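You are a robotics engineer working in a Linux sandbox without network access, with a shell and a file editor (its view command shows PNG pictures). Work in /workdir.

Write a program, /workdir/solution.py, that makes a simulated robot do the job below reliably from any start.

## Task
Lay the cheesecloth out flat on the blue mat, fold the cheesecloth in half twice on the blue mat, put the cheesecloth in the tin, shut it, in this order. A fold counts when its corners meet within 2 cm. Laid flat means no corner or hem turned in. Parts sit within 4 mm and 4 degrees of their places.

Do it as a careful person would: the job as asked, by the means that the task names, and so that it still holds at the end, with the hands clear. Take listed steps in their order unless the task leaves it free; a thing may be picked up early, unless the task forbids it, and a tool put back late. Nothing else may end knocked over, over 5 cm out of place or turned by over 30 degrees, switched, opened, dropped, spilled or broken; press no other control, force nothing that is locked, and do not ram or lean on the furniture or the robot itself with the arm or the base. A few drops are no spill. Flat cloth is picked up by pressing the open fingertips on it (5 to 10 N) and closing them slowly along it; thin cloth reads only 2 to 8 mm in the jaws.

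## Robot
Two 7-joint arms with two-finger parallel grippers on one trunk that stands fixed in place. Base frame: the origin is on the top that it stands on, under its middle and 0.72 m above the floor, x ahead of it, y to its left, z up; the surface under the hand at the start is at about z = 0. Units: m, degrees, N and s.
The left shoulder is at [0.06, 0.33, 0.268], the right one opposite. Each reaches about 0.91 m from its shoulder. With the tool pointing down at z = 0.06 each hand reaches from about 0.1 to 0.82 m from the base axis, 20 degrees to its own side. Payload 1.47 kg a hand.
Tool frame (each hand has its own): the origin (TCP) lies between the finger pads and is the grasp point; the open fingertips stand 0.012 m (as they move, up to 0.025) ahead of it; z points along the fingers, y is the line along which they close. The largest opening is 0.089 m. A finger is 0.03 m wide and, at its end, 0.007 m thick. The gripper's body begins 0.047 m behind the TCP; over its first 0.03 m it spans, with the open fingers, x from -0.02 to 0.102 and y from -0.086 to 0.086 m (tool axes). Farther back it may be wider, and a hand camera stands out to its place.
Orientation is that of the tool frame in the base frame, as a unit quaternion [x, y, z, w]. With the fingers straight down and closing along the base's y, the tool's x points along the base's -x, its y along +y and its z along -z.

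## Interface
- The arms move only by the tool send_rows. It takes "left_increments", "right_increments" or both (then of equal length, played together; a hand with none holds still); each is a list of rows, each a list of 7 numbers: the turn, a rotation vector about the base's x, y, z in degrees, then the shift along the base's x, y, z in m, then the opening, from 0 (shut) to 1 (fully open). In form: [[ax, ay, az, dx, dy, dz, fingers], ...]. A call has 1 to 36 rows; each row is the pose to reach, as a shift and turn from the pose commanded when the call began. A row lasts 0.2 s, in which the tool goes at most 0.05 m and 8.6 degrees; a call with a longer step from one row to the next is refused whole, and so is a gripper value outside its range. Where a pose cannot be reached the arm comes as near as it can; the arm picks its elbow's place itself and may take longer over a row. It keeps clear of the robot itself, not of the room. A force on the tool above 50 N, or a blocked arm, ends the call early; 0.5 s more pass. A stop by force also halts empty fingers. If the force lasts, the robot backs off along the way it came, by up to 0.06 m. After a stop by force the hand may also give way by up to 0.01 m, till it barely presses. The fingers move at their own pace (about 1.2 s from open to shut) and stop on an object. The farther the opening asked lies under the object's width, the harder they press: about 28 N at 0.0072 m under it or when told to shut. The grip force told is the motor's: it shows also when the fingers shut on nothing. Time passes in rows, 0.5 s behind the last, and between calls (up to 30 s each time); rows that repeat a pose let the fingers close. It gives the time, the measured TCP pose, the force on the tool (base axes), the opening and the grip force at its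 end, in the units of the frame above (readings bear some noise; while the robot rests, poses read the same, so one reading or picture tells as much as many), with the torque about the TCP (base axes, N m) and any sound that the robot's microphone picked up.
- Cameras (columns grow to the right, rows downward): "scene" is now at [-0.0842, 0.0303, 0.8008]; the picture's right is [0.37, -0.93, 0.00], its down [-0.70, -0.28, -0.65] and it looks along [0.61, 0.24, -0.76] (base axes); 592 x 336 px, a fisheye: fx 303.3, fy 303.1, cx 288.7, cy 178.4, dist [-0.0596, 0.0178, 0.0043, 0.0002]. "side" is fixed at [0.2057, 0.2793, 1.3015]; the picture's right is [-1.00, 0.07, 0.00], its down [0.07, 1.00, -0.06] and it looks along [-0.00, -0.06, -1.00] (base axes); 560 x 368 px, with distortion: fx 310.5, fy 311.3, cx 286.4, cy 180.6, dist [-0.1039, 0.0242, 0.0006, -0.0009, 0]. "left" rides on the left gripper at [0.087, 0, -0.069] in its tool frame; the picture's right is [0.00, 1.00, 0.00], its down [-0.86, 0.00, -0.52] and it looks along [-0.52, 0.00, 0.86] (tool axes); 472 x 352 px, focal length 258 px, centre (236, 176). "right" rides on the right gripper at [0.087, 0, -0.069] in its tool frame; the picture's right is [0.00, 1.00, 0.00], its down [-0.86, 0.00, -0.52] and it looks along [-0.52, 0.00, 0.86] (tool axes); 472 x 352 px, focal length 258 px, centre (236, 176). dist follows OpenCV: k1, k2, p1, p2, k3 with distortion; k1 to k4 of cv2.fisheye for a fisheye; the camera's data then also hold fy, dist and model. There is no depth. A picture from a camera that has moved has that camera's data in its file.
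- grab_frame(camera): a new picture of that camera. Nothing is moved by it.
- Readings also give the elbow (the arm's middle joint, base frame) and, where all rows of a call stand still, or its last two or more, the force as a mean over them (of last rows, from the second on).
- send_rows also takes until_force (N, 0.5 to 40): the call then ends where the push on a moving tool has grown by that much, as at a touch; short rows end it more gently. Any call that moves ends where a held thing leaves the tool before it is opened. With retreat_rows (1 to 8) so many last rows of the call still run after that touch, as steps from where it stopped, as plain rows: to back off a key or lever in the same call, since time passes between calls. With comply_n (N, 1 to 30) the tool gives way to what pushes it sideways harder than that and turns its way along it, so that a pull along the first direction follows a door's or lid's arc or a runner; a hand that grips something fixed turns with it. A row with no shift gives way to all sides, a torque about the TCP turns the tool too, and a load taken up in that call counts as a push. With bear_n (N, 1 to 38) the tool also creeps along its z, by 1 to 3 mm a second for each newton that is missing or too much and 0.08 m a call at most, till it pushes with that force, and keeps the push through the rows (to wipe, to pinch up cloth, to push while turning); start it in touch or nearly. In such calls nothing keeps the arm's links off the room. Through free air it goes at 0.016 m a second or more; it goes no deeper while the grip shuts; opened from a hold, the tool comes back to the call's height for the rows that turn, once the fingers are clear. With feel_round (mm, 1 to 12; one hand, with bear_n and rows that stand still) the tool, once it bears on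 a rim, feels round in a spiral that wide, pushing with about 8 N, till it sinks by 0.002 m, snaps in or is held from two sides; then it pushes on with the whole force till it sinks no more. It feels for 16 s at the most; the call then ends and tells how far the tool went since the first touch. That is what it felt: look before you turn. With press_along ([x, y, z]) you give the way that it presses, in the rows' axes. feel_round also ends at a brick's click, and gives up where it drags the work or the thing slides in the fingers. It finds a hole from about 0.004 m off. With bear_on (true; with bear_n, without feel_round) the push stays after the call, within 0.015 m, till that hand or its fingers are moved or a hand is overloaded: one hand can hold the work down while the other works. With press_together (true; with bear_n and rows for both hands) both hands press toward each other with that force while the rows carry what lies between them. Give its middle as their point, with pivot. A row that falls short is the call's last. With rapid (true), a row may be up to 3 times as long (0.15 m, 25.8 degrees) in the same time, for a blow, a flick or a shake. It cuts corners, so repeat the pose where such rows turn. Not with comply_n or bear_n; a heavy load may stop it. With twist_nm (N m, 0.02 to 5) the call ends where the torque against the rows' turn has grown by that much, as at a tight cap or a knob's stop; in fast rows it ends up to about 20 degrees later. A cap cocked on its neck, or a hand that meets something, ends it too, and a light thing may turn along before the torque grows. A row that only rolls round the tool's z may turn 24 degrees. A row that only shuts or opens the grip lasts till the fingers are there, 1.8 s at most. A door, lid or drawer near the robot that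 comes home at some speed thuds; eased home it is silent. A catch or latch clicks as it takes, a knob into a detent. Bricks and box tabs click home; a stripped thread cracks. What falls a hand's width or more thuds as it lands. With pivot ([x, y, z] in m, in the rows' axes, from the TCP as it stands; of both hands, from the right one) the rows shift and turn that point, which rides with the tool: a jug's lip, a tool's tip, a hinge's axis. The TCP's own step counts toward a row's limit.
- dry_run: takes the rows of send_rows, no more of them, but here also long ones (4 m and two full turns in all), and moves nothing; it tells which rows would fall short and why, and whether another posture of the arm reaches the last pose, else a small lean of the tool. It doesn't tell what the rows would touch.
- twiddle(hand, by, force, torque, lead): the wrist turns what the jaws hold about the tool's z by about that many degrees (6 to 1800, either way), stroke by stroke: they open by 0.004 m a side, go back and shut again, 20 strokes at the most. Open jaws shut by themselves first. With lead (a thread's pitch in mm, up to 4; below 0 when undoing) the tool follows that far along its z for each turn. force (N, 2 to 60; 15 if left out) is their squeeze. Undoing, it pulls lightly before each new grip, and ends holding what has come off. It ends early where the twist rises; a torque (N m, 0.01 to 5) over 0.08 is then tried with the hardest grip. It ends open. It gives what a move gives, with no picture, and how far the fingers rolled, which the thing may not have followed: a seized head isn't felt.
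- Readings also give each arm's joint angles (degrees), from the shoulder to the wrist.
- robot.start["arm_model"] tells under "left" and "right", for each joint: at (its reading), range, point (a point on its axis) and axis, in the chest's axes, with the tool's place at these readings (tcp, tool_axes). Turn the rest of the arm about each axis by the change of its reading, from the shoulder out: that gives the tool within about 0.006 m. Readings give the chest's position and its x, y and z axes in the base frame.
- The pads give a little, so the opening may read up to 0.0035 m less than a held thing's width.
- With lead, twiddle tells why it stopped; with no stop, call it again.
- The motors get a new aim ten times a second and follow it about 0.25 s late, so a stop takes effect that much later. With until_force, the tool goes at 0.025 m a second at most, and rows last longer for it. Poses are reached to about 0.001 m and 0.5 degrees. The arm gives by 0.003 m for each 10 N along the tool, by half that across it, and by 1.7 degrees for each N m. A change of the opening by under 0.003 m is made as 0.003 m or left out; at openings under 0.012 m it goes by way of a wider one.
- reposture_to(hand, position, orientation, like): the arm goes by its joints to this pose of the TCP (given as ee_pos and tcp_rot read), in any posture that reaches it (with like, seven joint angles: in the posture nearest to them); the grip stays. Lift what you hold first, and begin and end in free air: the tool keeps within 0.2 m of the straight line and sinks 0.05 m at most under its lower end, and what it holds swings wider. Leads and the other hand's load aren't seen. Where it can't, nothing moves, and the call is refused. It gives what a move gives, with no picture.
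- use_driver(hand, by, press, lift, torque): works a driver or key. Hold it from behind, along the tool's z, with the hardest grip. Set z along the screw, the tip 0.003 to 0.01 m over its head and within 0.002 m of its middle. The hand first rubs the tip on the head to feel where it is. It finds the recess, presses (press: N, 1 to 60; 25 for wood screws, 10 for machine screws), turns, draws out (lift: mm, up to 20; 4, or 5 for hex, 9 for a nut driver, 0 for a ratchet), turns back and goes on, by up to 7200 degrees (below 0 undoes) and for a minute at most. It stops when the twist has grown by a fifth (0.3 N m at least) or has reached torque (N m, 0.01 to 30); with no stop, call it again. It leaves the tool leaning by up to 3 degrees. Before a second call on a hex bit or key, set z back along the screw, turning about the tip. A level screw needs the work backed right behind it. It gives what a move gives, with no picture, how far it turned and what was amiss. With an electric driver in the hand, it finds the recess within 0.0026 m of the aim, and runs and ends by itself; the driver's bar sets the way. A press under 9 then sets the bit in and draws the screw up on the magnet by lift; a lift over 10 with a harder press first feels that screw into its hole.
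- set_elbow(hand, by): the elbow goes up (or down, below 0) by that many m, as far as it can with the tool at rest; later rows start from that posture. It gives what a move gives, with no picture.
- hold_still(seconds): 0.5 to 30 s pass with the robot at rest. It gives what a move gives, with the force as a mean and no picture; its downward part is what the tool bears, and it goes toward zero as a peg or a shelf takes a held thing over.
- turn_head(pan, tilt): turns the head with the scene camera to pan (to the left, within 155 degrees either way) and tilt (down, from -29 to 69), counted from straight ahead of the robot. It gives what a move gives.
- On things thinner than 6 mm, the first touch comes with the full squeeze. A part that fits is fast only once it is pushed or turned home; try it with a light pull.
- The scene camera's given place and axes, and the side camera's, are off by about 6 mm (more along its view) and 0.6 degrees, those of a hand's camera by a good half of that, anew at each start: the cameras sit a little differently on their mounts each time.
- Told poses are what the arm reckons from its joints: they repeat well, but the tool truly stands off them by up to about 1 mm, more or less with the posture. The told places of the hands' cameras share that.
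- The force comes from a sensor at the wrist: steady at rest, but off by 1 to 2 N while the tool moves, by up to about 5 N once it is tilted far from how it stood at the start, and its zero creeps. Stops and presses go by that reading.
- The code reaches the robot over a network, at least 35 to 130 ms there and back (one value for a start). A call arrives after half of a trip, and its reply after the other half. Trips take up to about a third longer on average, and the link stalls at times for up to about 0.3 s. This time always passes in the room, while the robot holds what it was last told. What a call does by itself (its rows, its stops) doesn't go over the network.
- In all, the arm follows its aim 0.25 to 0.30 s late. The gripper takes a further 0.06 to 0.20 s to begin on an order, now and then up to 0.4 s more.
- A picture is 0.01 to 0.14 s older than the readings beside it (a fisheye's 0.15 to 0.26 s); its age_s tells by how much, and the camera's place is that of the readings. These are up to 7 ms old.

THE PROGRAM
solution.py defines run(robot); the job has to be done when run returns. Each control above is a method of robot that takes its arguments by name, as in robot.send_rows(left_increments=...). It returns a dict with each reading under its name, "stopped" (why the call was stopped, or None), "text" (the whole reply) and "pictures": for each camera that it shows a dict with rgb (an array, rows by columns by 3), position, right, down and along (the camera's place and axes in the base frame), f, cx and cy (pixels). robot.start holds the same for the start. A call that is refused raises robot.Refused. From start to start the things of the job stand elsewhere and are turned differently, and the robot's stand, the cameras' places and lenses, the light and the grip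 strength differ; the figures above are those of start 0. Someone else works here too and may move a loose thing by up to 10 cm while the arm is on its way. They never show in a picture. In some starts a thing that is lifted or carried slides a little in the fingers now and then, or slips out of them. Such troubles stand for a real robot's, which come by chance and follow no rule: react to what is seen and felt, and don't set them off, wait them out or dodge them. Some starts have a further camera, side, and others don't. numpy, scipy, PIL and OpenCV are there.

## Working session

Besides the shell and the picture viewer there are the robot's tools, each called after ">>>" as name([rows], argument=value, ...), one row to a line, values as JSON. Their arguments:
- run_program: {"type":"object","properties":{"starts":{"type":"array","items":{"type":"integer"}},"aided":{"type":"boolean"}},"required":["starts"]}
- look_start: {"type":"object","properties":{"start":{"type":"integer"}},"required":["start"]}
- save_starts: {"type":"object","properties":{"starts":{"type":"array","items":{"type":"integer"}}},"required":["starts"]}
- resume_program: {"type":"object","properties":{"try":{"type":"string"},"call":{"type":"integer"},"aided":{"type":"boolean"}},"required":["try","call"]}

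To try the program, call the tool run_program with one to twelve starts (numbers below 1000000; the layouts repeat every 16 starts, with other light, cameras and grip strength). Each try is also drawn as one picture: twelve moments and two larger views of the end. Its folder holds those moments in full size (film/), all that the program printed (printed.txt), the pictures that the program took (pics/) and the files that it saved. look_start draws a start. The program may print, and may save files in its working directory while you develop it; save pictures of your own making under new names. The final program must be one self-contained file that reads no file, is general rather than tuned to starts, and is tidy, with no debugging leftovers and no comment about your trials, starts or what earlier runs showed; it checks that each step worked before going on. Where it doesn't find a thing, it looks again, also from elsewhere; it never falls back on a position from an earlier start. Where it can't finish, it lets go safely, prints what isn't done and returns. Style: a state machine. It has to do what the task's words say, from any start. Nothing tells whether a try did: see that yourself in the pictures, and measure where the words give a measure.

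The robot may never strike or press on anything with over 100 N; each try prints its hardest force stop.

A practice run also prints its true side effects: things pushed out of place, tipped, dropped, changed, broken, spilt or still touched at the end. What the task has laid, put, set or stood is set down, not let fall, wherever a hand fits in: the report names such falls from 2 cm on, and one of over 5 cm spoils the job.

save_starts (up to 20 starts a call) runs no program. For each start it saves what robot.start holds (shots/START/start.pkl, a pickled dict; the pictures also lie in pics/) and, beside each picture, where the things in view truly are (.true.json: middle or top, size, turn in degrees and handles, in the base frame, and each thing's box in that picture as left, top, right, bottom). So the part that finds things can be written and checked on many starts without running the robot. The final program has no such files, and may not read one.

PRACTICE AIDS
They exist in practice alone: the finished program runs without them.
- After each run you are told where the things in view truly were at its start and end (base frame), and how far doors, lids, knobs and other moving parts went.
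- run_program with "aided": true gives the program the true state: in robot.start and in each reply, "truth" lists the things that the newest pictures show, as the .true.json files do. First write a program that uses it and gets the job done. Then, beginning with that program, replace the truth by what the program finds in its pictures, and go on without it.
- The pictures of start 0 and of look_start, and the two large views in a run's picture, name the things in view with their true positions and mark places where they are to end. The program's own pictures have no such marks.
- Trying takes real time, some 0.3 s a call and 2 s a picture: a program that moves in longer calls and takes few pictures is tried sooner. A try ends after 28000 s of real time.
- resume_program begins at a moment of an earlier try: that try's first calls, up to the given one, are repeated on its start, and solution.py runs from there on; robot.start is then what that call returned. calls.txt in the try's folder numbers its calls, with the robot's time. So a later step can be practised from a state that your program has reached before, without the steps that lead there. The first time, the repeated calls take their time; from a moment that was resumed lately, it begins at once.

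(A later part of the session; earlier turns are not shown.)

```bash
cd /workdir; cat src/b_body.py
```

```text
# ---------------------------------------------------------------- the arms

class Body:
    """Moves the arms. It keeps them from stretching fully, winding up, or backing an elbow into the room."""
    ROW = 0.2

    def __init__(self, robot):
        self.robot, self.now = robot, dict(robot.start)
        chest = np.array(robot.start['chest position'])
        self.model = {h: ArmModel(h, robot.start['arm_model'][h], chest) for h in HANDS}
        self.grip = {h: min(1.0, self.gap(h) / JAW) for h in HANDS}
        self.elbow_limit = -0.05

    def gap(self, hand):
        return self.now[hand + '_finger_gap']

    def joints(self, hand):
        return self.now[hand + '_joint angles']

    def pose(self, hand):
        pos, rot = np.array(self.now[hand + '_ee_pos']), Rotation.from_quat(self.now[hand + '_tcp_rot'])
        z = rot.apply([0, 0, 1])
        lean = unit(heading(z)) * math.degrees(math.atan2(length(z[:2]), -z[2]))
        yaw = heading((Rotation.from_rotvec([-lean[1], lean[0], 0], degrees=True) * rot).apply([-1, 0, 0]))
        wound = azimuth(hand, pos) - 180 + self.joints(hand)[6] * (1 if hand == 'left' else -1)
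        return Pose(pos, wound + wrap(yaw - wound), lean)

    def call(self, control, **arguments):
        try:
            reply = getattr(self.robot, control)(**arguments)
        except self.robot.Refused as refusal:
            raise Setback(f'{control} was refused: {refusal}') from None
        self.now.update(reply)
        return reply

    def picture(self, camera):
        return self.call('grab_frame', camera=camera)['pictures'][camera]

    def sound(self, posture, spare=0.0):
        """Whether a posture keeps within the limits; spare (0 to 1) asks for room beyond them."""
        joints, elbow, error = posture
        return (error < 0.004 and 20 + 30 * spare < joints[3] < 178 - 8 * spare and abs(joints[6]) < 174 - 4 * spare
                and elbow[0] > max(self.elbow_limit + 0.04, -0.04) * spare + self.elbow_limit * (1 - spare))

    def easy(self, hand, pose, spare=1.0):
        return (pose.pos + pose.rot.apply(EYE))[0] > self.elbow_limit and self.sound(self.model[hand].upright(pose), spare)

    def eased(self, hand, place, yaw, way=None, lean=(0, 0), spare=1.0):
        """The fingertips at a place, the tool leaning no more than the arm needs: along way, or else radially."""
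        for more in range(0, 50, 5):
            pose = Pose.tips_at(place, yaw, lean + more * relief(hand, place, way))
            if self.easy(hand, pose, spare):
                return pose
        raise Setback(f'the {hand} hand does not reach {np.round(place, 2)}')

    def route(self, goals, speed, turn):
        """Rows for each hand through its poses; the hands pass their poses together."""
        goals = {h: g if isinstance(g, list) else [g] for h, g in goals.items()}
        last, rows = {h: self.pose(h) for h in goals}, {h: [] for h in goals}
        for i in range(max(map(len, goals.values()))):
            ahead = {h: g[min(i, len(g) - 1)] for h, g in goals.items()}
            seconds = max(max(length(ahead[h].pos - last[h].pos) / speed,
                              math.hypot(ahead[h].yaw - last[h].yaw, length(ahead[h].lean - last[h].lean)) / turn)
                          for h in goals)
            count = max(1, math.ceil(seconds / self.ROW - 0.01))
            for h in goals:
                rows[h] += [last[h].toward(ahead[h], k / count) for k in range(1, count + 1)]
            last = ahead
        return rows

    def passable(self, hand, rows):
        joints = self.joints(hand)
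        for pose in rows:
            posture = self.model[hand].solve(joints, pose, 4)
            joints = posture[0]
            if not self.sound(posture):
                return False
        return True

    def apart(self, rows):
        """Whether the hands keep clear of each other."""
        here = {hand: self.pose(hand) for hand in HANDS}
        count = len(next(iter(rows.values())))
        least = min(0.012, here['left'].room_to(here['right']) - 0.002)
        return all(left.room_to(right) > least for left, right in zip(*(rows.get(h, [here[h]] * count) for h in HANDS)))

    def relieved(self, hand, rows):
        """The same path of the fingertips, the tool leaning by as much more as the arm needs to pass."""
        rise = np.minimum(1, 3 * np.arange(1, len(rows) + 1) / len(rows))
        for more in range(0, 35, 5):
            for shares in (np.minimum(rise, np.r_[rise[-2::-1], 0]), rise):
                leaning = [Pose.tips_at(pose.tips, pose.yaw, pose.lean + more * share * relief(hand, pose.tips))
                           for pose, share in zip(rows, shares)]
                if self.passable(hand, leaning):
                    return leaning
        return rows

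    def play(self, rows, grips=None, **options):
        """Sends the rows, in as many calls as it takes. grips gives each hand's opening, one for all rows or one each."""
        count = len(next(iter(rows.values())))
        grips = {h: np.broadcast_to((grips or {}).get(h, self.grip[h]), count) for h in rows}
        done = 0
        while done < count:
            starts = {h: self.pose(h) for h in rows}
            end = min(count, done + 36)
            end = next((i for i in range(done + 1, end) if any(abs(rows[h][i].yaw - starts[h].yaw) > 150 for h in rows)), end)
            increments = {h + '_increments': [[*(pose.rot * starts[h].rot.inv()).as_rotvec(degrees=True).tolist(),
                                               *(pose.pos - starts[h].pos).tolist(), float(grip)]
                                              for pose, grip in zip(rows[h][done:end], grips[h][done:end])] for h in rows}
            self.grip.update({h: float(grips[h][end - 1]) for h in rows})
            reply = self.call('send_rows', **increments, **options)
            if reply['stopped']:
                break
            done = end
        return reply

    def move(self, goals, speed=0.22, turn=38, grips=None, wait=0, may_lean=False, **options):
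        """Moves the hands along straight lines. With a stop asked for in options, tells whether that stop came."""
        rows = self.route(goals, speed, turn)
        if may_lean:
            rows = self.route({h: self.relieved(h, poses) for h, poses in rows.items()}, min(0.24, 1.5 * speed), turn)
        for hand, poses in rows.items():
            if not self.passable(hand, poses):
                raise Setback(f'the {hand} arm cannot go straight to {poses[-1].pos.round(2)}')
            poses += poses[-1:] * wait
        if not self.apart(rows):
            raise Setback('the hands would come too near each other')
        stopped = self.play(rows, grips, **options)['stopped']
        if stopped and 'left the tool' in stopped and all(self.grip[hand] > 0 for hand in rows):
            return self.move(goals, speed, turn, grips, wait, may_lean, **options)     # open jaws have merely come off the cloth
        if stopped and not options:
            raise Setback(stopped)
        if not options:
            self.arrive({hand: poses[-1] for hand, poses in rows.items()})
        return bool(stopped)

    def arrive(self, ends):
        """Makes good what a move has left undone, as it does after a press."""
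        def short():
            return {hand: pose for hand, pose in ends.items() if length(pose.pos - self.pose(hand).pos) > 0.012}

        if short():
            self.play(self.route(short(), 0.1, 38))
        for hand, pose in short().items():
            raise Setback(f'the {hand} hand fell short of {pose.pos.round(2)}')

    def direct(self, hand, poses):
        """Whether the hand had best go through the poses in straight lines, rather than take a new posture."""
        here, rows = self.pose(hand), self.route({hand: poses}, 0.22, 38)
        return (length(poses[0].pos - here.pos) < 0.35 and abs(poses[0].yaw - here.yaw) < 65 and abs(self.joints(hand)[2]) < 25
                and self.passable(hand, rows[hand]) and self.apart(rows))

    def reposture(self, hand, pose):
        """Goes to a pose by the joints. Where the robot finds no such way, it goes in straight lines, first up and ahead."""
        posture = self.model[hand].upright(pose)
        if not self.sound(posture):
            raise Setback(f'the {hand} hand does not reach {pose.pos.round(2)}')
        try:
            self.call('reposture_to', hand=hand, position=pose.pos.tolist(), orientation=pose.rot.as_quat().tolist(),
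                      like=posture[0].tolist())
        except Setback:
            here = self.pose(hand)
            self.move({hand: [self.eased(hand, np.maximum(here.tips, [0.3, -1, 0.18]), here.yaw), pose]}, may_lean=True)

    def go(self, hand, pose):
        """Takes an empty hand to a pose, from free air to free air, and opens it."""
        if self.direct(hand, [pose]):
            self.move({hand: pose}, grips={hand: 1.0})
            return
        self.reposture(hand, pose)
        if self.grip[hand] < 0.95:
            self.set_grips({hand: 1.0})

    def hover(self, poses, opening, height=0.05):
        """Brings empty hands to that height over their poses."""
        for hand, pose in poses.items():
            if not self.direct(hand, [pose.moved(height * UP), pose]):
                self.reposture(hand, self.eased(hand, pose.tips + (height + 0.04) * UP, pose.yaw))
        self.move({h: pose.moved(height * UP) for h, pose in poses.items()}, grips=dict.fromkeys(poses, opening))

    def close_together(self):
        return length(self.pose('left').tips - self.pose('right').tips) < 0.19

    def withdraw(self, hands):
        """Lifts open hands clear: away from their own arm's foot where they are close to it, and the right one away from the left."""
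        if self.close_together():
            self.move({hand: self.pose(hand).moved(0.05 * UP) for hand in hands})
            if 'right' in hands:
                self.move({'right': self.pose('right').moved([0, -0.2, 0.04])}, may_lean=True)
            return
        goals = {}
        for hand in hands:
            here = self.pose(hand)
            away = np.r_[unit(azimuth(hand, here.tips)), 0] * max(0, 0.16 - length(here.tips[:2] - SHOULDER[hand]))
            goals[hand] = [here.moved(0.035 * UP + 0.3 * away), self.eased(hand, here.tips + 0.09 * UP + away, here.yaw)]
        self.move(goals, may_lean=True)

    def park(self, hand):
        pose = Pose.tips_at([0.38, 0.56, 0.2], -150) if hand == 'left' else Pose.tips_at([0.40, -0.42, 0.2], -180)
        if length(pose.pos - self.pose(hand).pos) > 0.02:
            self.go(hand, pose)

    def set_grips(self, grips):
        self.call('send_rows', **{h + '_increments': [[0] * 6 + [grip]] for h, grip in grips.items()})
        self.grip.update(grips)

    def view_pose(self, hand, point, height, yaws=None):
        """An easy pose from which the hand's camera, that high up, has the point in the part of its picture above the fingers."""
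        here, options = self.pose(hand), []
        for yaw in yaws if yaws is not None else [here.yaw, *range(-360, 0, 45)]:
            yaw = wrist_yaw(hand, point, yaw)
            for lean in (15, 0, 30, -15):
                eye = np.r_[point[:2] - unit(yaw) * height * math.tan(math.radians(22 - lean)), height]
                pose = Pose.placing(EYE, eye, yaw, -unit(yaw) * lean)
                options.append((abs(yaw - here.yaw) + 3 * abs(lean - 12) + 200 * length(pose.pos - here.pos), pose))
        for _, pose in sorted(options, key=lambda option: option[0]):
            if self.easy(hand, pose):
                return pose
        raise Setback(f'the {hand} camera cannot be brought over {np.round(point, 2)}')
```

```bash
cd /workdir; cat src/c_see.py
```

```text
# ---------------------------------------------------------------- seeing

CLOTH_BLUE, METAL_BLUE = 0.2, 0.36          # how much bluer than the wood they are


def project(camera, points):
    """Where points of the base frame fall in the picture of a hand's camera."""
    offset = np.asarray(points, float) - camera['position']
    depth = np.maximum(offset @ camera['along'], 1e-6)
    return np.stack([camera['cx'] - 0.5 + camera['f'] * (offset @ camera['right']) / depth,
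                     camera['cy'] - 0.5 + camera['f'] * (offset @ camera['down']) / depth], -1)


def on_level(camera, pixels, level):
    """Where the rays through pixels meet a level."""
    rays = np.c_[(pixels + 0.5 - [camera['cx'], camera['cy']]) / camera['f'], np.ones(len(pixels))] \
        @ np.array([camera['right'], camera['down'], camera['along']])
    eye = np.asarray(camera['position'])
    return eye[:2] + rays[:, :2] * ((level - eye[2]) / rays[:, 2])[:, None]


def remounted(camera, error):
    """The camera's data, corrected by a shift and a turn in its own axes."""
    axes = np.array([camera['right'], camera['down'], camera['along']]).T
    right, down, along = (axes @ Rotation.from_rotvec(error[3:]).as_matrix()).T
    return {**camera, 'position': camera['position'] + axes @ error[:3], 'right': right, 'down': down, 'along': along}


def blueness(rgb):
    """A measure of hue that shade does not change: least on wood, more on cloth and metal, most on the mat."""
    logs = np.log(cv2.GaussianBlur(rgb.astype(np.float32), (0, 0), 0.7) + 4)
    return logs[..., 2] - 0.5 * (logs[..., 0] + logs[..., 1])


def disc(radius):
    return cv2.getStructuringElement(cv2.MORPH_ELLIPSE, (2 * radius + 1, 2 * radius + 1))


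def opened(mask, radius):
    return cv2.morphologyEx(mask.astype(np.uint8), cv2.MORPH_OPEN, disc(radius)) > 0


def grown(mask, radius):
    return cv2.dilate(mask.astype(np.uint8), disc(radius)) > 0


def largest(mask):
    labels, count = ndimage.label(mask)
    return labels == 1 + np.bincount(labels.ravel())[1:].argmax() if count else mask


def unhidden(camera):
    """The pixels that show neither the hand's own fingers nor the feet of the arms and the head."""
    value = camera['rgb'].max(2)
    free = np.zeros(value.shape, np.uint8)
    free[2:-2, 2:-2] = 1
    dark = value < 0.42 * np.percentile(value, 75)
    dark[:205] = False
    labels, _ = ndimage.label(opened(dark, 2))
    free[grown(np.isin(labels, np.setdiff1d(labels[-12:], [0])), 4)] = 0
    ring = np.array([unit(a) for a in range(0, 360, 20)])
    posts = [(SHOULDER[h], radius, top) for h in HANDS for radius, top in ((0.066, 0.012), (0.05, 0.2))]
    for middle, radius, top in posts + [(np.array([-0.01, 0.0]), 0.075, 0.12)]:
        points = np.array([[*(middle + radius * d), z] for d in ring for z in (0, top)])
        points = points[(points - camera['position']) @ camera['along'] > 0.02]
        if len(points) > 2:
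            cv2.fillConvexPoly(free, cv2.convexHull(project(camera, points).round().astype(np.int32)), 0)
    return free


class TopView:
    """A picture redrawn as from straight above on one level, in cells of 1 mm: rows run along x, columns along y.
    Its blueness is counted from that of the wood."""
    CELL = 0.001

    def __init__(self, camera, wood, level, low, high, edge_x=np.inf):
        self.origin = np.array(low, float)
        self.x, self.y = np.meshgrid(*(np.arange(a, b, self.CELL) for a, b in zip(low, high)), indexing='ij')
        self.pixels = project(camera, np.stack([self.x, self.y, np.full_like(self.x, level)], -1)).astype(np.float32)
        eye = camera['position']
        on_table = eye[0] + (self.x - eye[0]) * eye[2] / (eye[2] - level) < edge_x
        self.seen = (self.warp(unhidden(camera).astype(np.float32)) > 0.99) & on_table
        blue = blueness(camera['rgb']) - wood
        glaring_cloth = (camera['rgb'][..., 0] > 244) & (blue < min(METAL_BLUE, -wood) - 0.03)
        self.blue = self.warp(np.where(glaring_cloth, np.minimum(blue, CLOTH_BLUE), blue))
        self.light = self.warp(np.log(cv2.GaussianBlur(camera['rgb'].astype(np.float32).mean(2), (0, 0), 0.8) + 4))

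    def offsets(self, place, yaw):
        """How far each cell lies from a place, along a heading and to the left of it."""
        return [(self.x - place[0]) * way[0] + (self.y - place[1]) * way[1] for way in (unit(yaw), unit(yaw + 90))]

    def warp(self, image):
        return cv2.remap(image, self.pixels[..., 0], self.pixels[..., 1], cv2.INTER_LINEAR)

    def place(self, cells):
        return self.origin + np.asarray(cells, float)[..., ::-1] * self.CELL

    def cell(self, places):
        return ((np.asarray(places) - self.origin) / self.CELL)[..., ::-1]

    def sample(self, image, places):
        cells = self.cell(places)
        return ndimage.map_coordinates(image.astype(np.float32), [cells[..., 1], cells[..., 0]], order=1)

    def outline(self, mask):
        """The edge of a mask as points 1 mm apart, anticlockwise."""
        contours = cv2.findContours(mask.astype(np.uint8), cv2.RETR_EXTERNAL, cv2.CHAIN_APPROX_NONE)[0]
        points = ndimage.gaussian_filter1d(self.place(max(contours, key=len)[:, 0]), 1.2, axis=0, mode='wrap')
        if cross(points, np.roll(points, -1, 0)).sum() < 0:
            points = points[::-1]
        points = np.vstack([points, points[:1]])
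        along = np.r_[0, np.cumsum(np.linalg.norm(np.diff(points, axis=0), axis=1))]
        steps = np.arange(0, along[-1], self.CELL)
        return np.stack([np.interp(steps, along, points[:, k]) for k in (0, 1)], 1)


@dataclass
class Box:
    """A rectangle seen from above; its length runs along its yaw."""
    middle: np.ndarray
    yaw: float
    length: float
    width: float
    top: float = 0.0

    def corner_toward(self, way):
        axes = unit(self.yaw) * self.length / 2, unit(self.yaw + 90) * self.width / 2
        return self.middle + sum(axis * np.sign(axis @ way) for axis in axes)


def blobs(view, mask):
    """The smallest box round each part of a mask."""
    for contour in cv2.findContours(mask.astype(np.uint8), cv2.RETR_EXTERNAL, cv2.CHAIN_APPROX_SIMPLE)[0]:
        a, b, c, _ = view.place(cv2.boxPoints(cv2.minAreaRect(contour)))
        short, long = sorted((b - a, c - b), key=length)
        yield Box((a + c) / 2, heading(long), length(long), length(short))


def fit_line(points):
    middle = points.mean(0)
    way = np.linalg.svd(points - middle, full_matrices=False)[2][0]
    return middle, way if way @ (points[-1] - points[0]) > 0 else -way


def meet(a, b):
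    return a[0] + a[1] * cross(b[0] - a[0], b[1]) / cross(a[1], b[1])


@dataclass
class Corner:
    """A corner of the cloth's outline. Its hems run from the tip; the second lies anticlockwise of the first."""
    tip: np.ndarray
    hems: tuple
    runs: tuple = (0.0, 0.0)        # how far each hem stays straight
    score: float = 0.0              # near 1 for a true corner that lies flat, less for the end of a fold

    @property
    def angle(self):
        return math.degrees(math.atan2(cross(*self.hems), self.hems[0] @ self.hems[1]))

    @property
    def out(self):
        return -direction(self.hems[0] + self.hems[1])


def straight_run(points):
    """How many of the points lie on a line from the first on."""
    count = 10
    while count < len(points):
        middle, way = fit_line(points[:count + 2])
        if np.abs(cross(points[:count + 2] - middle, way)).max() > 0.0012 + 0.00002 * count:
            break
        count += 2 + count // 20
    return count


class Cloth:
    """The cloth in one view: its outline and the corners of that."""

    def __init__(self, view, mask):
        self.view, self.mask, self.edge = view, mask, view.outline(mask)
        self.area = mask.sum() * view.CELL ** 2
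        self.middle = np.array([view.x[mask].mean(), view.y[mask].mean()])
        self.in_sight = view.sample(ndimage.distance_transform_edt(view.seen) * view.CELL, self.edge) > 0.005
        self.corners = sorted(self.find_corners(), key=lambda corner: -corner.score)

    @classmethod
    def find(cls, view, bluest=0.45):
        """The largest patch of the cloth's hue; bluest is where it ends against a bluer ground."""
        core = largest(opened((view.blue > 0.13) & (view.blue < 0.255) & view.seen, 4))
        if core.sum() < 2500:
            return None
        labels, _ = ndimage.label(opened((view.blue > 0.10) & (view.blue < bluest) & view.seen, 2) & grown(core, 12))
        return cls(view, ndimage.binary_fill_holes(labels == np.bincount(labels[core]).argmax()))

    def box(self):
        return max(blobs(self.view, self.mask), key=lambda box: box.length)

    def crease(self):
        """The length of the longest dark line well inside the outline: the edge of a layer that lies awry."""
        light = self.view.light
        dip = cv2.medianBlur(((light - 3) * 80).clip(0, 255).astype(np.uint8), 21) / 80 + 3 - light
        inner = ndimage.distance_transform_edt(self.mask & self.view.seen) * self.view.CELL > 0.024
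        return max((line.length for line in blobs(self.view, grown((dip > 0.07) & inner, 1))), default=0.0)

    def bluntest(self):
        """The corner of the box that the outline stays farthest from: the outline's nearest point, and the step from that to the corner."""
        box = self.box()
        corners = [box.corner_toward(unit(box.yaw + turn)) for turn in range(45, 360, 90)]
        nearest = [self.edge[np.linalg.norm(self.edge - corner, axis=1).argmin()] for corner in corners]
        return max(((point, corner - point) for point, corner in zip(nearest, corners)), key=lambda pair: length(pair[1]))

    def rim(self, place, out):
        """Where the outline ends, going out along the line through a place."""
        ahead = self.edge[np.abs(cross(self.edge - place, out)) < 0.015]
        if not len(ahead):
            raise Setback('the cloth is not where it was')
        return place + out * ((ahead - place) @ out).max()

    def by_corner(self, place, end, side, inset):
        """On the end of the cloth that is at a place, the point that far in from one side."""
        return self.rim(self.rim(place - 0.03 * end, side) - inset * side, end)

    def tip_toward(self, way):
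        return self.edge[np.argmax(self.edge @ way)]

    def find_corners(self):
        edge, count = self.edge, len(self.edge)
        before, after = edge - np.roll(edge, 9, 0), np.roll(edge, -9, 0) - edge
        bend = np.degrees(np.arctan2(cross(before, after), (before * after).sum(1)))
        for i in np.flatnonzero((bend > 38) & (bend == ndimage.maximum_filter1d(bend, 19, mode='wrap')) & self.in_sight):
            sides = [edge[(i + sign * np.arange(4, min(420, count // 2))) % count] for sign in (1, -1)]
            runs = [straight_run(side) for side in sides]
            lines = [fit_line(side[:min(run, 36)]) for side, run in zip(sides, runs)]
            corner = Corner(edge[i], (lines[0][1], lines[1][1]), tuple((run + 4) * 0.001 for run in runs))
            if 25 < corner.angle < 140:
                corner.tip = meet(*lines)
                blunt = np.linalg.norm(edge - corner.tip, axis=1).min()
                corner.score = min(1, min(corner.runs) / 0.035) \
                    * math.exp(-((corner.angle - 90) / 18) ** 2 - (max(0, blunt - 0.0025) / 0.002) ** 2)
                yield corner

    def corner_toward(self, way, reach=0.025):
        """The best corner at the cloth's far end in a direction; where there is none, one made up at that end."""
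        end = self.tip_toward(way)
        there = [c for c in self.corners if (end - c.tip) @ way < reach and c.score > 0.08]
        return there[0] if there else Corner(end, (unit(heading(way) + 135), unit(heading(way) - 135)))


def mat_rim(camera):
    """The pixels, to a fraction, at which the mat borders on the table, and the blueness of that wood."""
    blue, free = blueness(camera['rgb']), unhidden(camera) > 0
    core = largest(opened((blue > 0.28) & free, 2))
    around = grown(core, 10) & ~grown(core, 6) & free
    if core.sum() < 4000 or not around.any():
        return np.zeros((0, 2)), 0.0
    wood = float(np.median(blue[around & (blue < np.percentile(blue[around], 15) + 0.09)]))
    mat = ndimage.binary_fill_holes((blue > (wood + np.median(blue[core])) / 2) & grown(core, 3))
    bare = (np.abs(blue - wood) < 0.1) & free
    rim = mat & grown(~mat, 1) & ~grown(opened(~(bare | grown(mat, 4)), 1) | ~free, 6)
    contrast = cv2.GaussianBlur(camera['rgb'][..., 2].astype(np.float32) - camera['rgb'][..., 0], (0, 0), 1.0)
    sides = [cv2.blur(contrast * m, (17, 17))[rim] / cv2.blur(m.astype(np.float32), (17, 17))[rim].clip(1e-3)
             for m in (~grown(~mat, 3), bare & ~grown(mat, 3))]
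    slope = np.stack(np.gradient(contrast)[::-1], -1)[rim]
    steps = ((sides[0] + sides[1]) / 2 - contrast[rim]) / (slope ** 2).sum(1).clip(1.0)
    return np.argwhere(rim)[:, ::-1] + slope * steps[:, None], wood


def fit_mat(sightings, low, high):
    """From the mat's rim as one camera saw it from several sides: the mat's extent and the error of that camera's mount."""
    def misses(x):
        found = [x[4:] / MOUNT_PLAY]
        for camera, pixels in sightings:
            true = remounted(camera, x[4:])
            gaps = []
            for side in range(4):
                facing = (true['position'][side % 2] - x[side]) * (1 if side > 1 else -1) > 0
                gaps.append(on_level(true, pixels[::3], 0.0 if facing else MAT_TOP)[:, side % 2] - x[side])
            found.append(np.take_along_axis(np.array(gaps), np.abs(gaps).argmin(0)[None], 0)[0] / 0.002)
        return np.concatenate(found)

    x = optimize.least_squares(misses, np.r_[low, high, np.zeros(6)], loss='cauchy', f_scale=2, x_scale=0.003).x
    return x[:2], x[2:4], x[4:]


def fit_metal(view, guess):
    """Fits a square to the outline of a metal thing against the wood or the mat; None unless most of its sides show."""
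    square = guess
    for reach in (0.02, 0.007):
        offsets, points, sides = np.arange(reach, -reach, -0.0005), [], []
        for side in range(4):
            out, along = unit(square.yaw + 90 * side), unit(square.yaw + 90 * side + 90)
            for share in np.linspace(-0.42, 0.42, 25):
                line = square.middle + along * square.length * share + out * (square.length / 2 + offsets[:, None])
                blue, seen = view.sample(view.blue, line), view.sample(view.seen, line) > 0.99
                metal, ground = (blue > 0.15) & (blue < 0.75), (blue < 0.08) | (blue > 0.9)
                steps = np.flatnonzero(ground[:-12] & ~metal[6:-6] & metal[7:-5] & metal[12:]) + 6
                steps = [i for i in steps if seen[i - 6:i + 6].all()]
                if steps:
                    points.append(line[min(steps, key=lambda i: abs(offsets[i]))])
                    sides.append(side)
        if (np.bincount(sides, minlength=4) >= 6).sum() < 3:
            return None
        points, sides = np.array(points), np.array(sides)

        def misses(x):
            angles = np.radians(x[2] + 90 * sides)
            return ((points - x[:2]) * np.c_[np.cos(angles), np.sin(angles)]).sum(1) - x[3] / 2

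        fit = optimize.least_squares(misses, [*square.middle, square.yaw, square.length], loss='cauchy', f_scale=0.001,
                                     x_scale=[1, 1, 500, 1])
        square = Box(fit.x[:2], fit.x[2], fit.x[3], fit.x[3])
    return square if (np.abs(fit.fun) < 0.002).sum() > 40 else None


class Scene:
    """Finds the things of the job with the hands' cameras."""

    def __init__(self, body):
        self.body = body
        self.mount = {hand: np.zeros(6) for hand in HANDS}
        self.wood = {}
        self.mat_low = self.mat_high = self.edge_x = None

    def camera(self, hand):
        return remounted(self.body.picture(hand), self.mount[hand])

    def look(self, hand, point, height, yaws=None):
        self.body.go(hand, self.body.view_pose(hand, np.asarray(point, float), height, yaws))
        return self.camera(hand)

    def find_mat(self):
        for point in ((0.32, 0.15), (0.35, 0.28), (0.35, -0.05), (0.22, 0.12)):
            camera = self.look('right', point, 0.45, [-180, -135])
            rim, wood = mat_rim(camera)
            if len(rim) > 100:
                low, high = np.percentile(on_level(camera, rim, MAT_TOP), [1, 99], axis=0)
                if (high - low).min() > CLOTH_SIDE:
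                    self.mat_low, self.mat_high = low, high
                    return camera, rim, wood
        raise Setback('the mat is not in sight')

    def calibrate(self, hand, first=None):
        """Looks at the mat from several sides, which tells how the camera truly sits on its hand."""
        self.mount[hand] = np.zeros(6)
        if first is None:
            camera = self.look(hand, (self.mat_low + self.mat_high) / 2 + [0.06, 0], 0.42, [-180])
            first = camera, *mat_rim(camera)
        sightings, self.wood[hand] = [first[:2]], first[2]
        corner = np.array([self.mat_high[0], self.mat_low[1]])
        for offset, yaw in (((-0.04, 0.03), -100), ((-0.02, 0.11), -180), ((-0.04, 0.03), -260)):
            camera = self.look(hand, corner + offset, 0.21, [yaw])
            sightings.append((camera, mat_rim(camera)[0]))
        if min(len(rim) for _, rim in sightings) < 60:
            raise Setback('the rim of the mat is not in sight')
        low, high, error = fit_mat(sightings, self.mat_low, self.mat_high)
        if np.abs(error / MOUNT_PLAY).max() > 5:
            raise Setback('the pictures of the mat do not agree')
        self.mount[hand], self.mat_low, self.mat_high = error, low, high

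    def find_table_edge(self, camera):
        view = TopView(camera, self.wood['right'], 0.0, [self.mat_high[0] + 0.008, self.mat_low[1]], self.mat_high + [0.1, 0])
        wooden = ((np.abs(view.blue) < 0.1) & view.seen).sum(1) > 0.5 * view.seen.sum(1)
        first = np.argmax(wooden)
        self.edge_x = view.x[first + np.argmin(np.r_[wooden[first:-1], False]), 0]

    def view(self, hand, camera, level, low, high):
        return TopView(camera, self.wood[hand], level, low, high, self.edge_x - 0.002)

    def cloth(self, hand, camera, level=MAT_TOP + 0.001):
        """The cloth, if it shows on the mat or to the right of it."""
        return Cloth.find(self.view(hand, camera, level, (0.0, self.mat_low[1] - 0.42), (self.edge_x, self.mat_high[1] + 0.03)))

    def cloth_in_tin(self, camera, tin):
        view = self.view('left', camera, 0.012, tin.middle - 0.16, tin.middle + 0.16)
        view.seen &= np.abs(view.offsets(tin.middle, tin.yaw)).max(0) < TIN_SIDE / 2 - 0.014
        return Cloth.find(view, 0.26)

    def cloth_beyond(self, camera, place, out):
        """Whether cloth lies on the mat from a place outward."""
        view = self.view('left', camera, MAT_TOP + 0.001, place - 0.07, place + 0.07)
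        along, across = view.offsets(place, heading(out))
        cloth = opened((view.blue > 0.1) & (view.blue < 0.3) & view.seen, 3)
        return (cloth & (along > -0.015) & (along < 0.04) & (np.abs(across) < 0.03)).sum() > 300

    def shelf_view(self, camera, level):
        """The table to the left of the mat."""
        return self.view('left', camera, level, (-0.25, self.mat_high[1] - 0.2), (self.edge_x, self.mat_high[1] + 0.55))

    def search(self, name, points, spot):
        """Looks over the points in turn till spot finds a thing, then measures it from straight above."""
        for point in points:
            for _ in range(3):
                try:
                    camera = self.look('left', point, 0.38, [-90, -135, -180, -45, -225])
                except Setback:
                    break
                rough, exact = spot(camera)
                if rough is None:
                    break
                if exact is not None and length(exact.middle - point) < 0.04:
                    return exact
                point = (exact or rough).middle
        raise Setback(f'the {name} is not in sight')

    def spot_tin(self, camera):
        view = self.shelf_view(camera, TIN_RIM)
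        metal = ndimage.binary_fill_holes((view.blue > 0.15) & view.seen)
        bars = [bar.middle for bar in self.bars(view)]
        boxes = [box for box in blobs(view, opened(metal & ~grown(view.blue > 0.55, 3), 6))
                 if 0.1 < box.width and box.length < 0.26 and all(length(bar - box.middle) > 0.1 for bar in bars)]
        if not boxes:
            return None, None
        rough = max(boxes, key=lambda box: box.width)
        return rough, self.measure_tin(view, rough)

    @staticmethod
    def measure_tin(view, rough):
        tin = fit_metal(view, Box(rough.middle, wrap(rough.yaw, 90), TIN_SIDE, TIN_SIDE))
        return tin if tin and abs(tin.length - TIN_SIDE) < 0.007 else None

    def follow_tin(self, camera, last):
        """The tin in a picture that shows it in part, sought from its last place outward."""
        view, steps = self.shelf_view(camera, TIN_RIM), np.arange(-4, 5) * 0.025
        for shift in sorted((np.array([x, y]) for x in steps for y in steps), key=length):
            tin = self.measure_tin(view, replace(last, middle=last.middle + shift))
            if tin:
                return tin
        return None

    @staticmethod
    def bars(view):
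        """Blue patches as small as the lid's handle."""
        return [box for box in blobs(view, opened((view.blue > 0.6) & view.seen, 2))
                if 0.06 < box.length < 0.11 and 0.008 < box.width < 0.04]

    def spot_lid(self, camera):
        """The lid, with its yaw along its handle; its height follows from how large it looks."""
        bars = self.bars(self.shelf_view(camera, LID_TOP + 0.012))
        if not bars:
            return None, None
        for level in (LID_TOP, LID_SHUT):
            bar = (self.bars(self.shelf_view(camera, level + 0.012)) or bars)[0]
            lid = fit_metal(self.shelf_view(camera, level), Box(bar.middle, bar.yaw, LID_SIDE, LID_SIDE))
            if lid:
                eye, scale = camera['position'], (LID_SIDE + 0.001) / lid.length
                top = eye[2] + (level - eye[2]) * scale
                if abs(top - level) < 0.02:
                    return bar, Box(eye[:2] + (lid.middle - eye[:2]) * scale, lid.yaw, LID_SIDE, LID_SIDE, top)
        return bars[0], None

    def beside_mat(self, *offsets):
        return [np.array([self.mat_high[0], self.mat_high[1]]) + offset for offset in offsets]

    def find_tin(self, last=None):
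        points = self.beside_mat((-0.12, 0.15), (-0.15, 0.3), (-0.3, 0.22))
        return self.search('tin', ([last.middle] if last else []) + points, self.spot_tin)

    def find_lid(self, last=None):
        points = self.beside_mat((-0.42, 0.22), (-0.3, 0.32), (-0.12, 0.15), (-0.1, 0.32), (-0.15, -0.05))
        return self.search('lid', ([last.middle] if last else []) + points, self.spot_lid)
```

```bash
cd /workdir; sed -n 1,380p src/d_job.py
```

```text
# ---------------------------------------------------------------- handling cloth

PINCH = 0.45            # the opening from which flat cloth is pinched up
PINCH_AT = 0.032        # the middle of a pinch at a corner, along the hem that the jaws close along ...
PINCH_IN = 0.012        # ... and in from that hem
DIAGONAL_SPAN = 0.338   # the least distance of hands that hold opposite corners taut
HEM_SPAN = 0.207        # that of hands at the two ends of a hem
STRIP_TAKE = 0.052      # how much of the strip's end the jaws take in
GATHER_AT = 0.022       # how far behind the packet's loose corners the middle of the jaws closes
SIDES = {'left': 1, 'right': -1}


@dataclass
class Spot:
    """Where to pinch: the place, the way in which the jaws close, the yaw that suits best,
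    the heading in which the cloth leaves the hand, and whether that is surely at a corner."""
    place: np.ndarray
    way: np.ndarray
    suits: float
    leaves: float
    cornered: bool = False

    @classmethod
    def at_corner(cls, corner, hem, along=PINCH_AT):
        """A pinch that closes along the corner's first (0) or second (1) hem."""
        way = corner.hems[hem]
        return cls(corner.tip + way * along + corner.hems[1 - hem] * PINCH_IN, way,
                   heading(way) + (90 if hem else -90), heading(-corner.out), corner.score > 0.5)


class Fingers:
    """Takes hold of cloth, carries it and lets it go."""

    def __init__(self, body, scene):
        self.body, self.scene = body, scene
        self.twist = {}         # for a hand that holds cloth: its yaw less the heading in which the cloth leaves it ...
        self.cornered = {}      # ... and whether it surely holds a corner

    def holds(self, hand):
        return self.body.grip[hand] == 0 and self.body.gap(hand) > 0.0012

    def check_hold(self, hands):
        for hand in hands:
            if not self.holds(hand):
                raise Setback(f'the {hand} hand holds no cloth')

    @staticmethod
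    def jaw_yaw(hand, place, way, suits):
        yaws = [wrist_yaw(hand, place, heading(way) + turn) for turn in (90, -90)]
        return min((y for y in yaws if abs(y - azimuth(hand, place) + 180) < 165), key=lambda y: abs(wrap(y - suits)))

    @staticmethod
    def on_edge(pose):
        """Where the tool leans across its jaws, it is the lower edges of the fingertips that are to stand on their place."""
        across = pose.lean @ unit(pose.yaw)
        return pose.moved(0.014 * np.sign(round(across)) * np.r_[unit(pose.yaw), math.sin(math.radians(across))])

    def pinch_pose(self, hand, spot):
        yaw = self.jaw_yaw(hand, spot.place, spot.way, spot.suits)
        return self.on_edge(self.body.eased(hand, [*spot.place, MAT_TOP + 0.004], yaw, unit(yaw), spare=0.4))

    def rub(self, ways, start, end, force, tilt=lambda opening: 0):
        """Bears on the cloth with the fingertips and changes their opening slowly. For each hand, ways points to the finger
        that stays in place, if one does; tilt gives, for an opening, how many degrees the tool is to lean that way."""
        for _ in range(5):
            openings = np.linspace(start, end, max(4, round(abs(end - start) * 18)) + 1)
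            openings = [start, start, *(o for o in openings if not 0 < o < 0.14), end]
            rows = {}
            for hand, way in ways.items():
                here = self.body.pose(hand)
                rows[hand] = [Pose.tips_at(here.tips + np.r_[way * (start - o) * JAW / 2, 0], here.yaw,
                                           here.lean + way * (tilt(o) - tilt(start))) for o in openings]
            stopped = self.body.play(rows, dict.fromkeys(ways, np.array(openings)), bear_n=force)['stopped']
            start = min(1.0, max(map(self.body.gap, ways)) / JAW)
            if not (stopped and 'left the tool' in stopped and abs(start - end) > 0.14):    # a finger has only slid off a hem
                return

    def pinch(self, spots):
        """Pinches up one layer at each hand's spot; tells whether all hands hold."""
        body = self.body
        poses = {hand: self.pinch_pose(hand, spot) for hand, spot in spots.items()}
        for hand, spot in spots.items():
            self.twist[hand], self.cornered[hand] = poses[hand].yaw - spot.leaves, spot.cornered
        body.hover(poses, PINCH)
        body.move(poses, speed=0.12)
        self.rub(dict.fromkeys(poses, np.zeros(2)), PINCH, 0.0, 7)
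        body.move({hand: pose.moved(0.025 * UP) for hand, pose in poses.items()})
        return all(map(self.holds, poses))

    def moved_by(self, place, out):
        """A last look from close by: how far the cloth's edge lies from the place where it was seen before."""
        cloth = self.scene.cloth('left', self.scene.camera('left'))
        shift = cloth and cloth.rim(place, out) - place
        if cloth is None or length(shift) > 0.012:
            raise Setback('the cloth is not where it was')
        return shift

    def scoop(self, spots, leans):
        """Takes two layers by their edge: one fingertip pins them, the other slides along the mat and pushes the edge up to it.
        The spots lie on that edge. Gives the hands' poses."""
        body, wide = self.body, (STRIP_TAKE + 0.006) / JAW

        def tilt(opening):
            """What keeps one fingertip on the mat while the other stands on the layers."""
            return math.degrees(math.atan2(0.0022, max(opening * JAW, 0.008) + 0.005))

        def astride(hand, edge):
            spot = spots[hand]
            yaw, lean = self.jaw_yaw(hand, edge, spot.way, spot.suits), tilt(wide) * spot.way + leans.get(hand, 0)
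            return self.on_edge(Pose.tips_at([*(edge + spot.way * (STRIP_TAKE - wide * JAW / 2)), MAT_TOP + 0.007], yaw, lean))

        body.hover({hand: astride(hand, spot.place) for hand, spot in spots.items()}, wide)
        shift = self.moved_by(spots['left'].place, -spots['left'].way)
        poses = {hand: astride(hand, spot.place + shift) for hand, spot in spots.items()}
        body.move({hand: [pose.moved(0.03 * UP), pose] for hand, pose in poses.items()}, speed=0.1)
        self.rub({hand: spot.way for hand, spot in spots.items()}, wide, 0.0, 14, tilt)
        return {hand: body.pose(hand) for hand in spots}

    def gather(self, box, out, tip):
        """Takes all layers by their corner: the fingertips stand on the mat on either side of it and push its hems together."""
        body, corner = self.body, box.corner_toward(out)
        pose = Pose.tips_at([*(corner - out * GATHER_AT), MAT_TOP + 0.008], wrist_yaw('left', corner, heading(out) + 180))
        body.hover({'left': pose}, 1.0)
        self.moved_by(tip, out)
        body.move({'left': pose.moved(-0.007 * UP)}, speed=0.1)
        self.rub({'left': np.zeros(2)}, 1.0, 0.0, 10)
        return {'left': body.pose('left')}

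    def check_layers(self, taken, way, thickest, opening, toward=(0, 0)):
        """Lifts what was taken a little. Where a layer stays behind on the mat, or the edge is rolled up in the jaws, it lays it back."""
        def lifted(inward, up):
            return {hand: pose.moved(np.r_[inward * way, up]) for hand, pose in taken.items()}

        rolled = self.body.gap('left') > thickest
        if not rolled:
            self.body.move({hand: [lifted(0.005, 0.02)[hand], lifted(0.04, 0.055)[hand]] for hand in taken}, speed=0.1)
            if all(map(self.holds, taken)) and not self.scene.cloth_beyond(self.scene.camera('left'), taken['left'].tips[:2], -way):
                return
            self.body.move({hand: lifted(0.0, 0.02)[hand] for hand in taken}, speed=0.06)
        self.body.move(lifted(0.0, 0.006), speed=0.06)
        self.release(taken, opening, toward)
        raise Setback('the edge has rolled up' if rolled else 'a layer was missed')

    def smooth(self, tip, out):
        """Flattens the packet's loose corners: one fingertip pins them behind their tip, the other strokes outward over that."""
        body = self.body
        pin = tip - 0.046 * out
        pose = body.eased('left', [*pin, 0.013], wrist_yaw('left', pin, heading(out) + 90), lean=3 * out, spare=0.4)
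        body.hover({'left': pose}, 0.0)
        body.set_grips({'left': 0.0})
        body.move({'left': pose}, speed=0.06)
        self.rub({'left': -out}, 0.0, 0.46, 10, lambda opening: np.interp(opening, [0.36, 0.46], [0, 7]))
        body.withdraw(['left'])

    def knead(self, hand, pin, out, openings):
        """Pins the cloth with one fingertip; the other rubs out from there, back, and out again, to these openings."""
        body, yaw = self.body, self.jaw_yaw(hand, pin, out, self.body.pose(hand).yaw)
        pose = self.on_edge(body.eased(hand, [*pin, MAT_TOP + 0.0045], yaw, unit(yaw), spare=0.3))
        body.hover({hand: pose}, 0.0, 0.04)
        body.set_grips({hand: 0.0})
        body.move({hand: pose}, speed=0.08)
        for start, end in zip([0.0, *openings], openings):
            self.rub({hand: -out}, start, end, 7)
        body.withdraw([hand])

    def yaw_for(self, hand, leaves, *places):
        """The yaw at which the cloth leaves a hand with that heading, as far as the wrist allows at all the places."""
        bearings = [azimuth(hand, place) for place in places]
        low, high = max(bearings) - 335, min(bearings) - 25
        return float(np.clip((low + high) / 2 + wrap(leaves + self.twist[hand] - (low + high) / 2), low, high))

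    def abreast(self, x, y, z, span, yaws, way=None):
        """Poses for both hands, side by side."""
        return {h: self.body.eased(h, [x, y + sign * span / 2, z], yaws[h], way) for h, sign in SIDES.items()}

    def carry(self, *stages, **options):
        self.body.move({hand: [stage[hand] for stage in stages] for hand in stages[0]}, may_lean=True, **options)
        self.check_hold(stages[0])

    def stretch(self, most):
        """Draws the hands apart till the cloth between them is taut; gives their distance."""
        body = self.body
        here = {hand: body.pose(hand) for hand in HANDS}
        way = direction(here['left'].tips - here['right'].tips)
        body.move({h: here[h].moved(sign * way * most / 2) for h, sign in SIDES.items()}, speed=0.025, may_lean=True, until_force=2.5)
        self.check_hold(HANDS)
        return length(body.pose('left').tips - body.pose('right').tips)

    def release(self, hands, opening=0.55, toward=(0, 0)):
        """Opens the jaws clear of the table. With toward, only the finger on that side moves."""
        body, rows = self.body, {}
        shares = np.array([0.25, 0.5, 0.75, 1, 1, 1])
        for hand in hands:
            here = body.pose(hand)
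            shift = np.r_[toward, abs(here.rot.apply([0, 1, 0])[2])] * opening * JAW / 2
            rows[hand] = [here.moved(shift * share) for share in shares]
        body.play(rows, dict.fromkeys(hands, shares * opening))

    def let_go(self, hands):
        self.release(hands)
        self.body.withdraw(hands)


# ---------------------------------------------------------------- the job

HEAP, LAID, FOLDED_ONCE, FOLDED_TWICE, STOWED, SHUT = range(6)
STEPS = ('lay the cloth out flat', 'fold it once', 'fold it again', 'put it in the tin', 'shut the tin')


class Job:
    """The state machine: each state does one step and returns the next state."""
    MOST_SETBACKS = 24

    def __init__(self, robot):
        self.body = Body(robot)
        self.scene = Scene(self.body)
        self.fingers = Fingers(self.body, self.scene)
        self.stage = HEAP                   # how far the job has come, unless the next look shows otherwise
        self.surveyed = False
        self.cloth_at = self.cloth = self.tin = self.lid = self.lid_place = None
        self.lid_hold = None                # while the lid is held: the fingertips' height over it and the tool's lean
        self.holder = None                  # the hand from which the cloth hangs while it is drawn out
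        self.loose_end = None               # where the corners of a cloth that is still folded are known to lie
        self.handovers = self.misses = self.mends = 0

    def run(self):
        state, setbacks = self.survey, 0
        while state:
            try:
                state = state()
            except Setback as setback:
                print(f'{state.__name__}: {setback}')
                setbacks += 1
                state = self.recover if setbacks < self.MOST_SETBACKS else self.give_up

    # ---- looking

    def survey(self):
        """Finds the mat and the table's edge, and calibrates both cameras on the mat."""
        body, scene = self.body, self.scene
        body.park('left')
        first = scene.find_mat()
        body.elbow_limit = scene.mat_high[0] - 0.58
        scene.calibrate('right', first)
        scene.find_table_edge(remounted(first[0], scene.mount['right']))
        body.park('right')
        scene.calibrate('left')
        self.cloth_at = np.array([scene.edge_x - 0.2, scene.mat_low[1] - 0.17])
        self.surveyed = True
        return self.assess

    def see_cloth(self, hand, point, height, yaws=None):
        cloth = self.scene.cloth(hand, self.scene.look(hand, point, height, yaws))
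        if cloth is None:
            raise Setback('the cloth is not in sight')
        return cloth

    def find_cloth(self):
        """The whole cloth as seen from above, looking first where it was left."""
        scene, seen = self.scene, None
        height = {HEAP: 0.36, LAID: 0.42, FOLDED_ONCE: 0.34, FOLDED_TWICE: 0.28}[self.stage]
        for point in (self.cloth_at, (scene.mat_low + scene.mat_high) / 2, (scene.edge_x - 0.2, -0.15)):
            for more in (0.0, 0.03):
                hand = 'left' if point[1] > (0.26 if self.stage < FOLDED_ONCE else 0.05) else 'right'
                self.body.park(OTHER[hand])
                with suppress(Setback):
                    seen = scene.cloth(hand, scene.look(hand, point, height + more, [-180, -135, -225] if self.stage == HEAP else [-180])) or seen
                if seen is None or seen.in_sight.all():
                    break
                point = seen.middle
            if seen:
                return seen
        return None

    def on_mat(self, cloth):
        return ((cloth.edge > self.scene.mat_low - 0.02) & (cloth.edge < self.scene.mat_high + 0.025)).all()

    def square_tips(self):
        """The cloth's near left, near right, far right and far left corners."""
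        yaw = wrap(self.cloth.box().yaw, 90)
        return np.array([self.cloth.tip_toward(unit(yaw + turn)) for turn in (135, -135, -45, 45)])

    def assess(self):
        """Checks the last step by the cloth's shape; a cloth that is not as it should be is laid out anew."""
        cloth = self.cloth = self.find_cloth()
        if cloth is None:
            return self.fetch_back
        self.cloth_at, box = cloth.middle, cloth.box()
        fill, lack = cloth.area / box.length / box.width, length(cloth.bluntest()[1])
        if self.on_mat(cloth) and fill > 0.9 and cloth.crease() < 0.05:
            if cloth.area > 0.96 * CLOTH_SIDE ** 2 and abs(wrap(box.yaw, 90)) < 20 and lack < 0.017:
                self.stage = LAID
                return self.fold_once
            if self.stage == FOLDED_ONCE and -0.008 < box.length - CLOTH_SIDE < 0.014 and -0.003 < box.width - CLOTH_SIDE / 2 < 0.014:
                return self.fold_twice
            if self.stage == FOLDED_TWICE and box.length < CLOTH_SIDE / 2 + 0.026 and box.width > CLOTH_SIDE / 2 - 0.012 \
                    and cloth.crease() < 0.03:
                return self.stow
        if self.stage == LAID and self.mends < 4 and self.on_mat(cloth) and cloth.area > 0.9 * CLOTH_SIDE ** 2 and lack < 0.033:
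            return self.mend
        if self.stage != HEAP:
            self.stage = HEAP
            raise Setback('the cloth does not lie as it should')
        return self.take_heap

    # ---- laying out

    @staticmethod
    def corner_spot(hand, corner):
        """The right hand takes a corner at its tip. The left one takes it some way along a hem,
        so that the cloth will fold a little off its diagonal."""
        if hand == 'right':
            return Spot.at_corner(corner, 1)
        return replace(Spot.at_corner(corner, 1, float(np.clip(corner.runs[1] - 0.03, PINCH_AT, 0.06))), suits=-160)

    def take_heap(self):
        """Takes hold of the heap, by a corner if one shows. After a miss it tries the next best spot."""
        cloth = self.cloth
        corners = sorted(cloth.corners, key=lambda c: -c.score * min(sum(c.runs), 0.2) * length(c.tip - cloth.middle))
        corners = [corner for corner in corners if corner.score > 0.05]
        if self.loose_end is not None:
            corners.insert(0, cloth.corner_toward(direction(self.loose_end - cloth.middle)))
        spots = [{hand: self.corner_spot(hand, corner) for hand in HANDS} for corner in corners]
        spots += [dict.fromkeys(HANDS, Spot((cloth.middle + 3 * cloth.tip_toward(unit(way))) / 4, unit(way), -180, way + 180))
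                  for way in (0, -90, 90, 180)]
        options = [[(hand, spot[hand]) for hand in ('right', 'left') if self.within_reach(hand, spot[hand])] for spot in spots]
        options = [hands[0] for hands in options if hands]
        if not options:
            raise Setback('the cloth lies out of reach')
        hand, spot = options[self.misses % len(options)]
        self.misses += 1
        self.body.park(OTHER[hand])
        if not self.fingers.pinch({hand: spot}):
            raise Setback('the heap was missed')
        self.holder, self.loose_end, self.handovers, self.misses = hand, None, 0, 0
        return self.draw_out

    def within_reach(self, hand, spot):
        place = spot.place
        if not (0.15 < place[0] < self.scene.edge_x - 0.012 and place[1] < self.scene.mat_high[1] - 0.02
                and 0.22 < length(place - SHOULDER[hand]) < 0.74 and length(place - SHOULDER[OTHER[hand]]) > 0.2):
            return False
        try:
            return self.body.easy(hand, self.fingers.pinch_pose(hand, spot).moved(0.05 * UP), 0.2)
        except Setback:
            return False

    def draw_out(self):
        """Lets the cloth hang from one hand and draws it out on the table; its farthest corner trails behind."""
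        body, fingers, hand = self.body, self.fingers, self.holder
        x, side = float(np.clip(self.scene.edge_x - 0.15, 0.32, 0.38)), SIDES[hand]
        end = self.scene.mat_low[1] + (0.32 if hand == 'left' else -0.28)
        start = end - 0.48 * side
        here, yaw = body.pose(hand), fingers.yaw_for(hand, -90 * side, (x, start), (x, end))
        top = body.eased(hand, [x, start, 0.36], yaw)
        between = here.tips * 0.6 + top.tips * 0.4
        rising = body.eased(hand, [*between[:2], min(between[2] + 0.08, 0.35)], (here.yaw + yaw) / 2)
        fingers.carry({hand: rising}, {hand: top}, wait=2)
        fingers.carry(*({hand: body.eased(hand, [x, y, z], yaw)} for y, z in ((start + 0.33 * side, 0.05), (end, 0.025))), speed=0.18)
        return self.take_trailing_corner

    def take_second(self, hand, point, yaws, choose):
        """Looks, and pinches the spot that choose picks. Where the fingers come up empty, as at the mat's rim,
        the other hand draws the cloth a little farther."""
        for _ in range(3):
            spot = choose(self.see_cloth(hand, point, 0.3, yaws))
            self.fingers.check_hold([OTHER[hand]])
            if length(spot.place - self.body.pose(OTHER[hand]).tips[:2]) < 0.17:
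                self.cloth_at, self.loose_end = spot.place, spot.place
                raise Setback('the cloth has not opened out')
            if self.fingers.pinch({hand: spot}):
                return
            self.body.withdraw([hand])
            holding = self.body.pose(OTHER[hand])
            self.fingers.carry({OTHER[hand]: holding.moved([0, 0.045 * SIDES[OTHER[hand]], 0])})
        raise Setback('the corner was missed')

    def take_trailing_corner(self):
```

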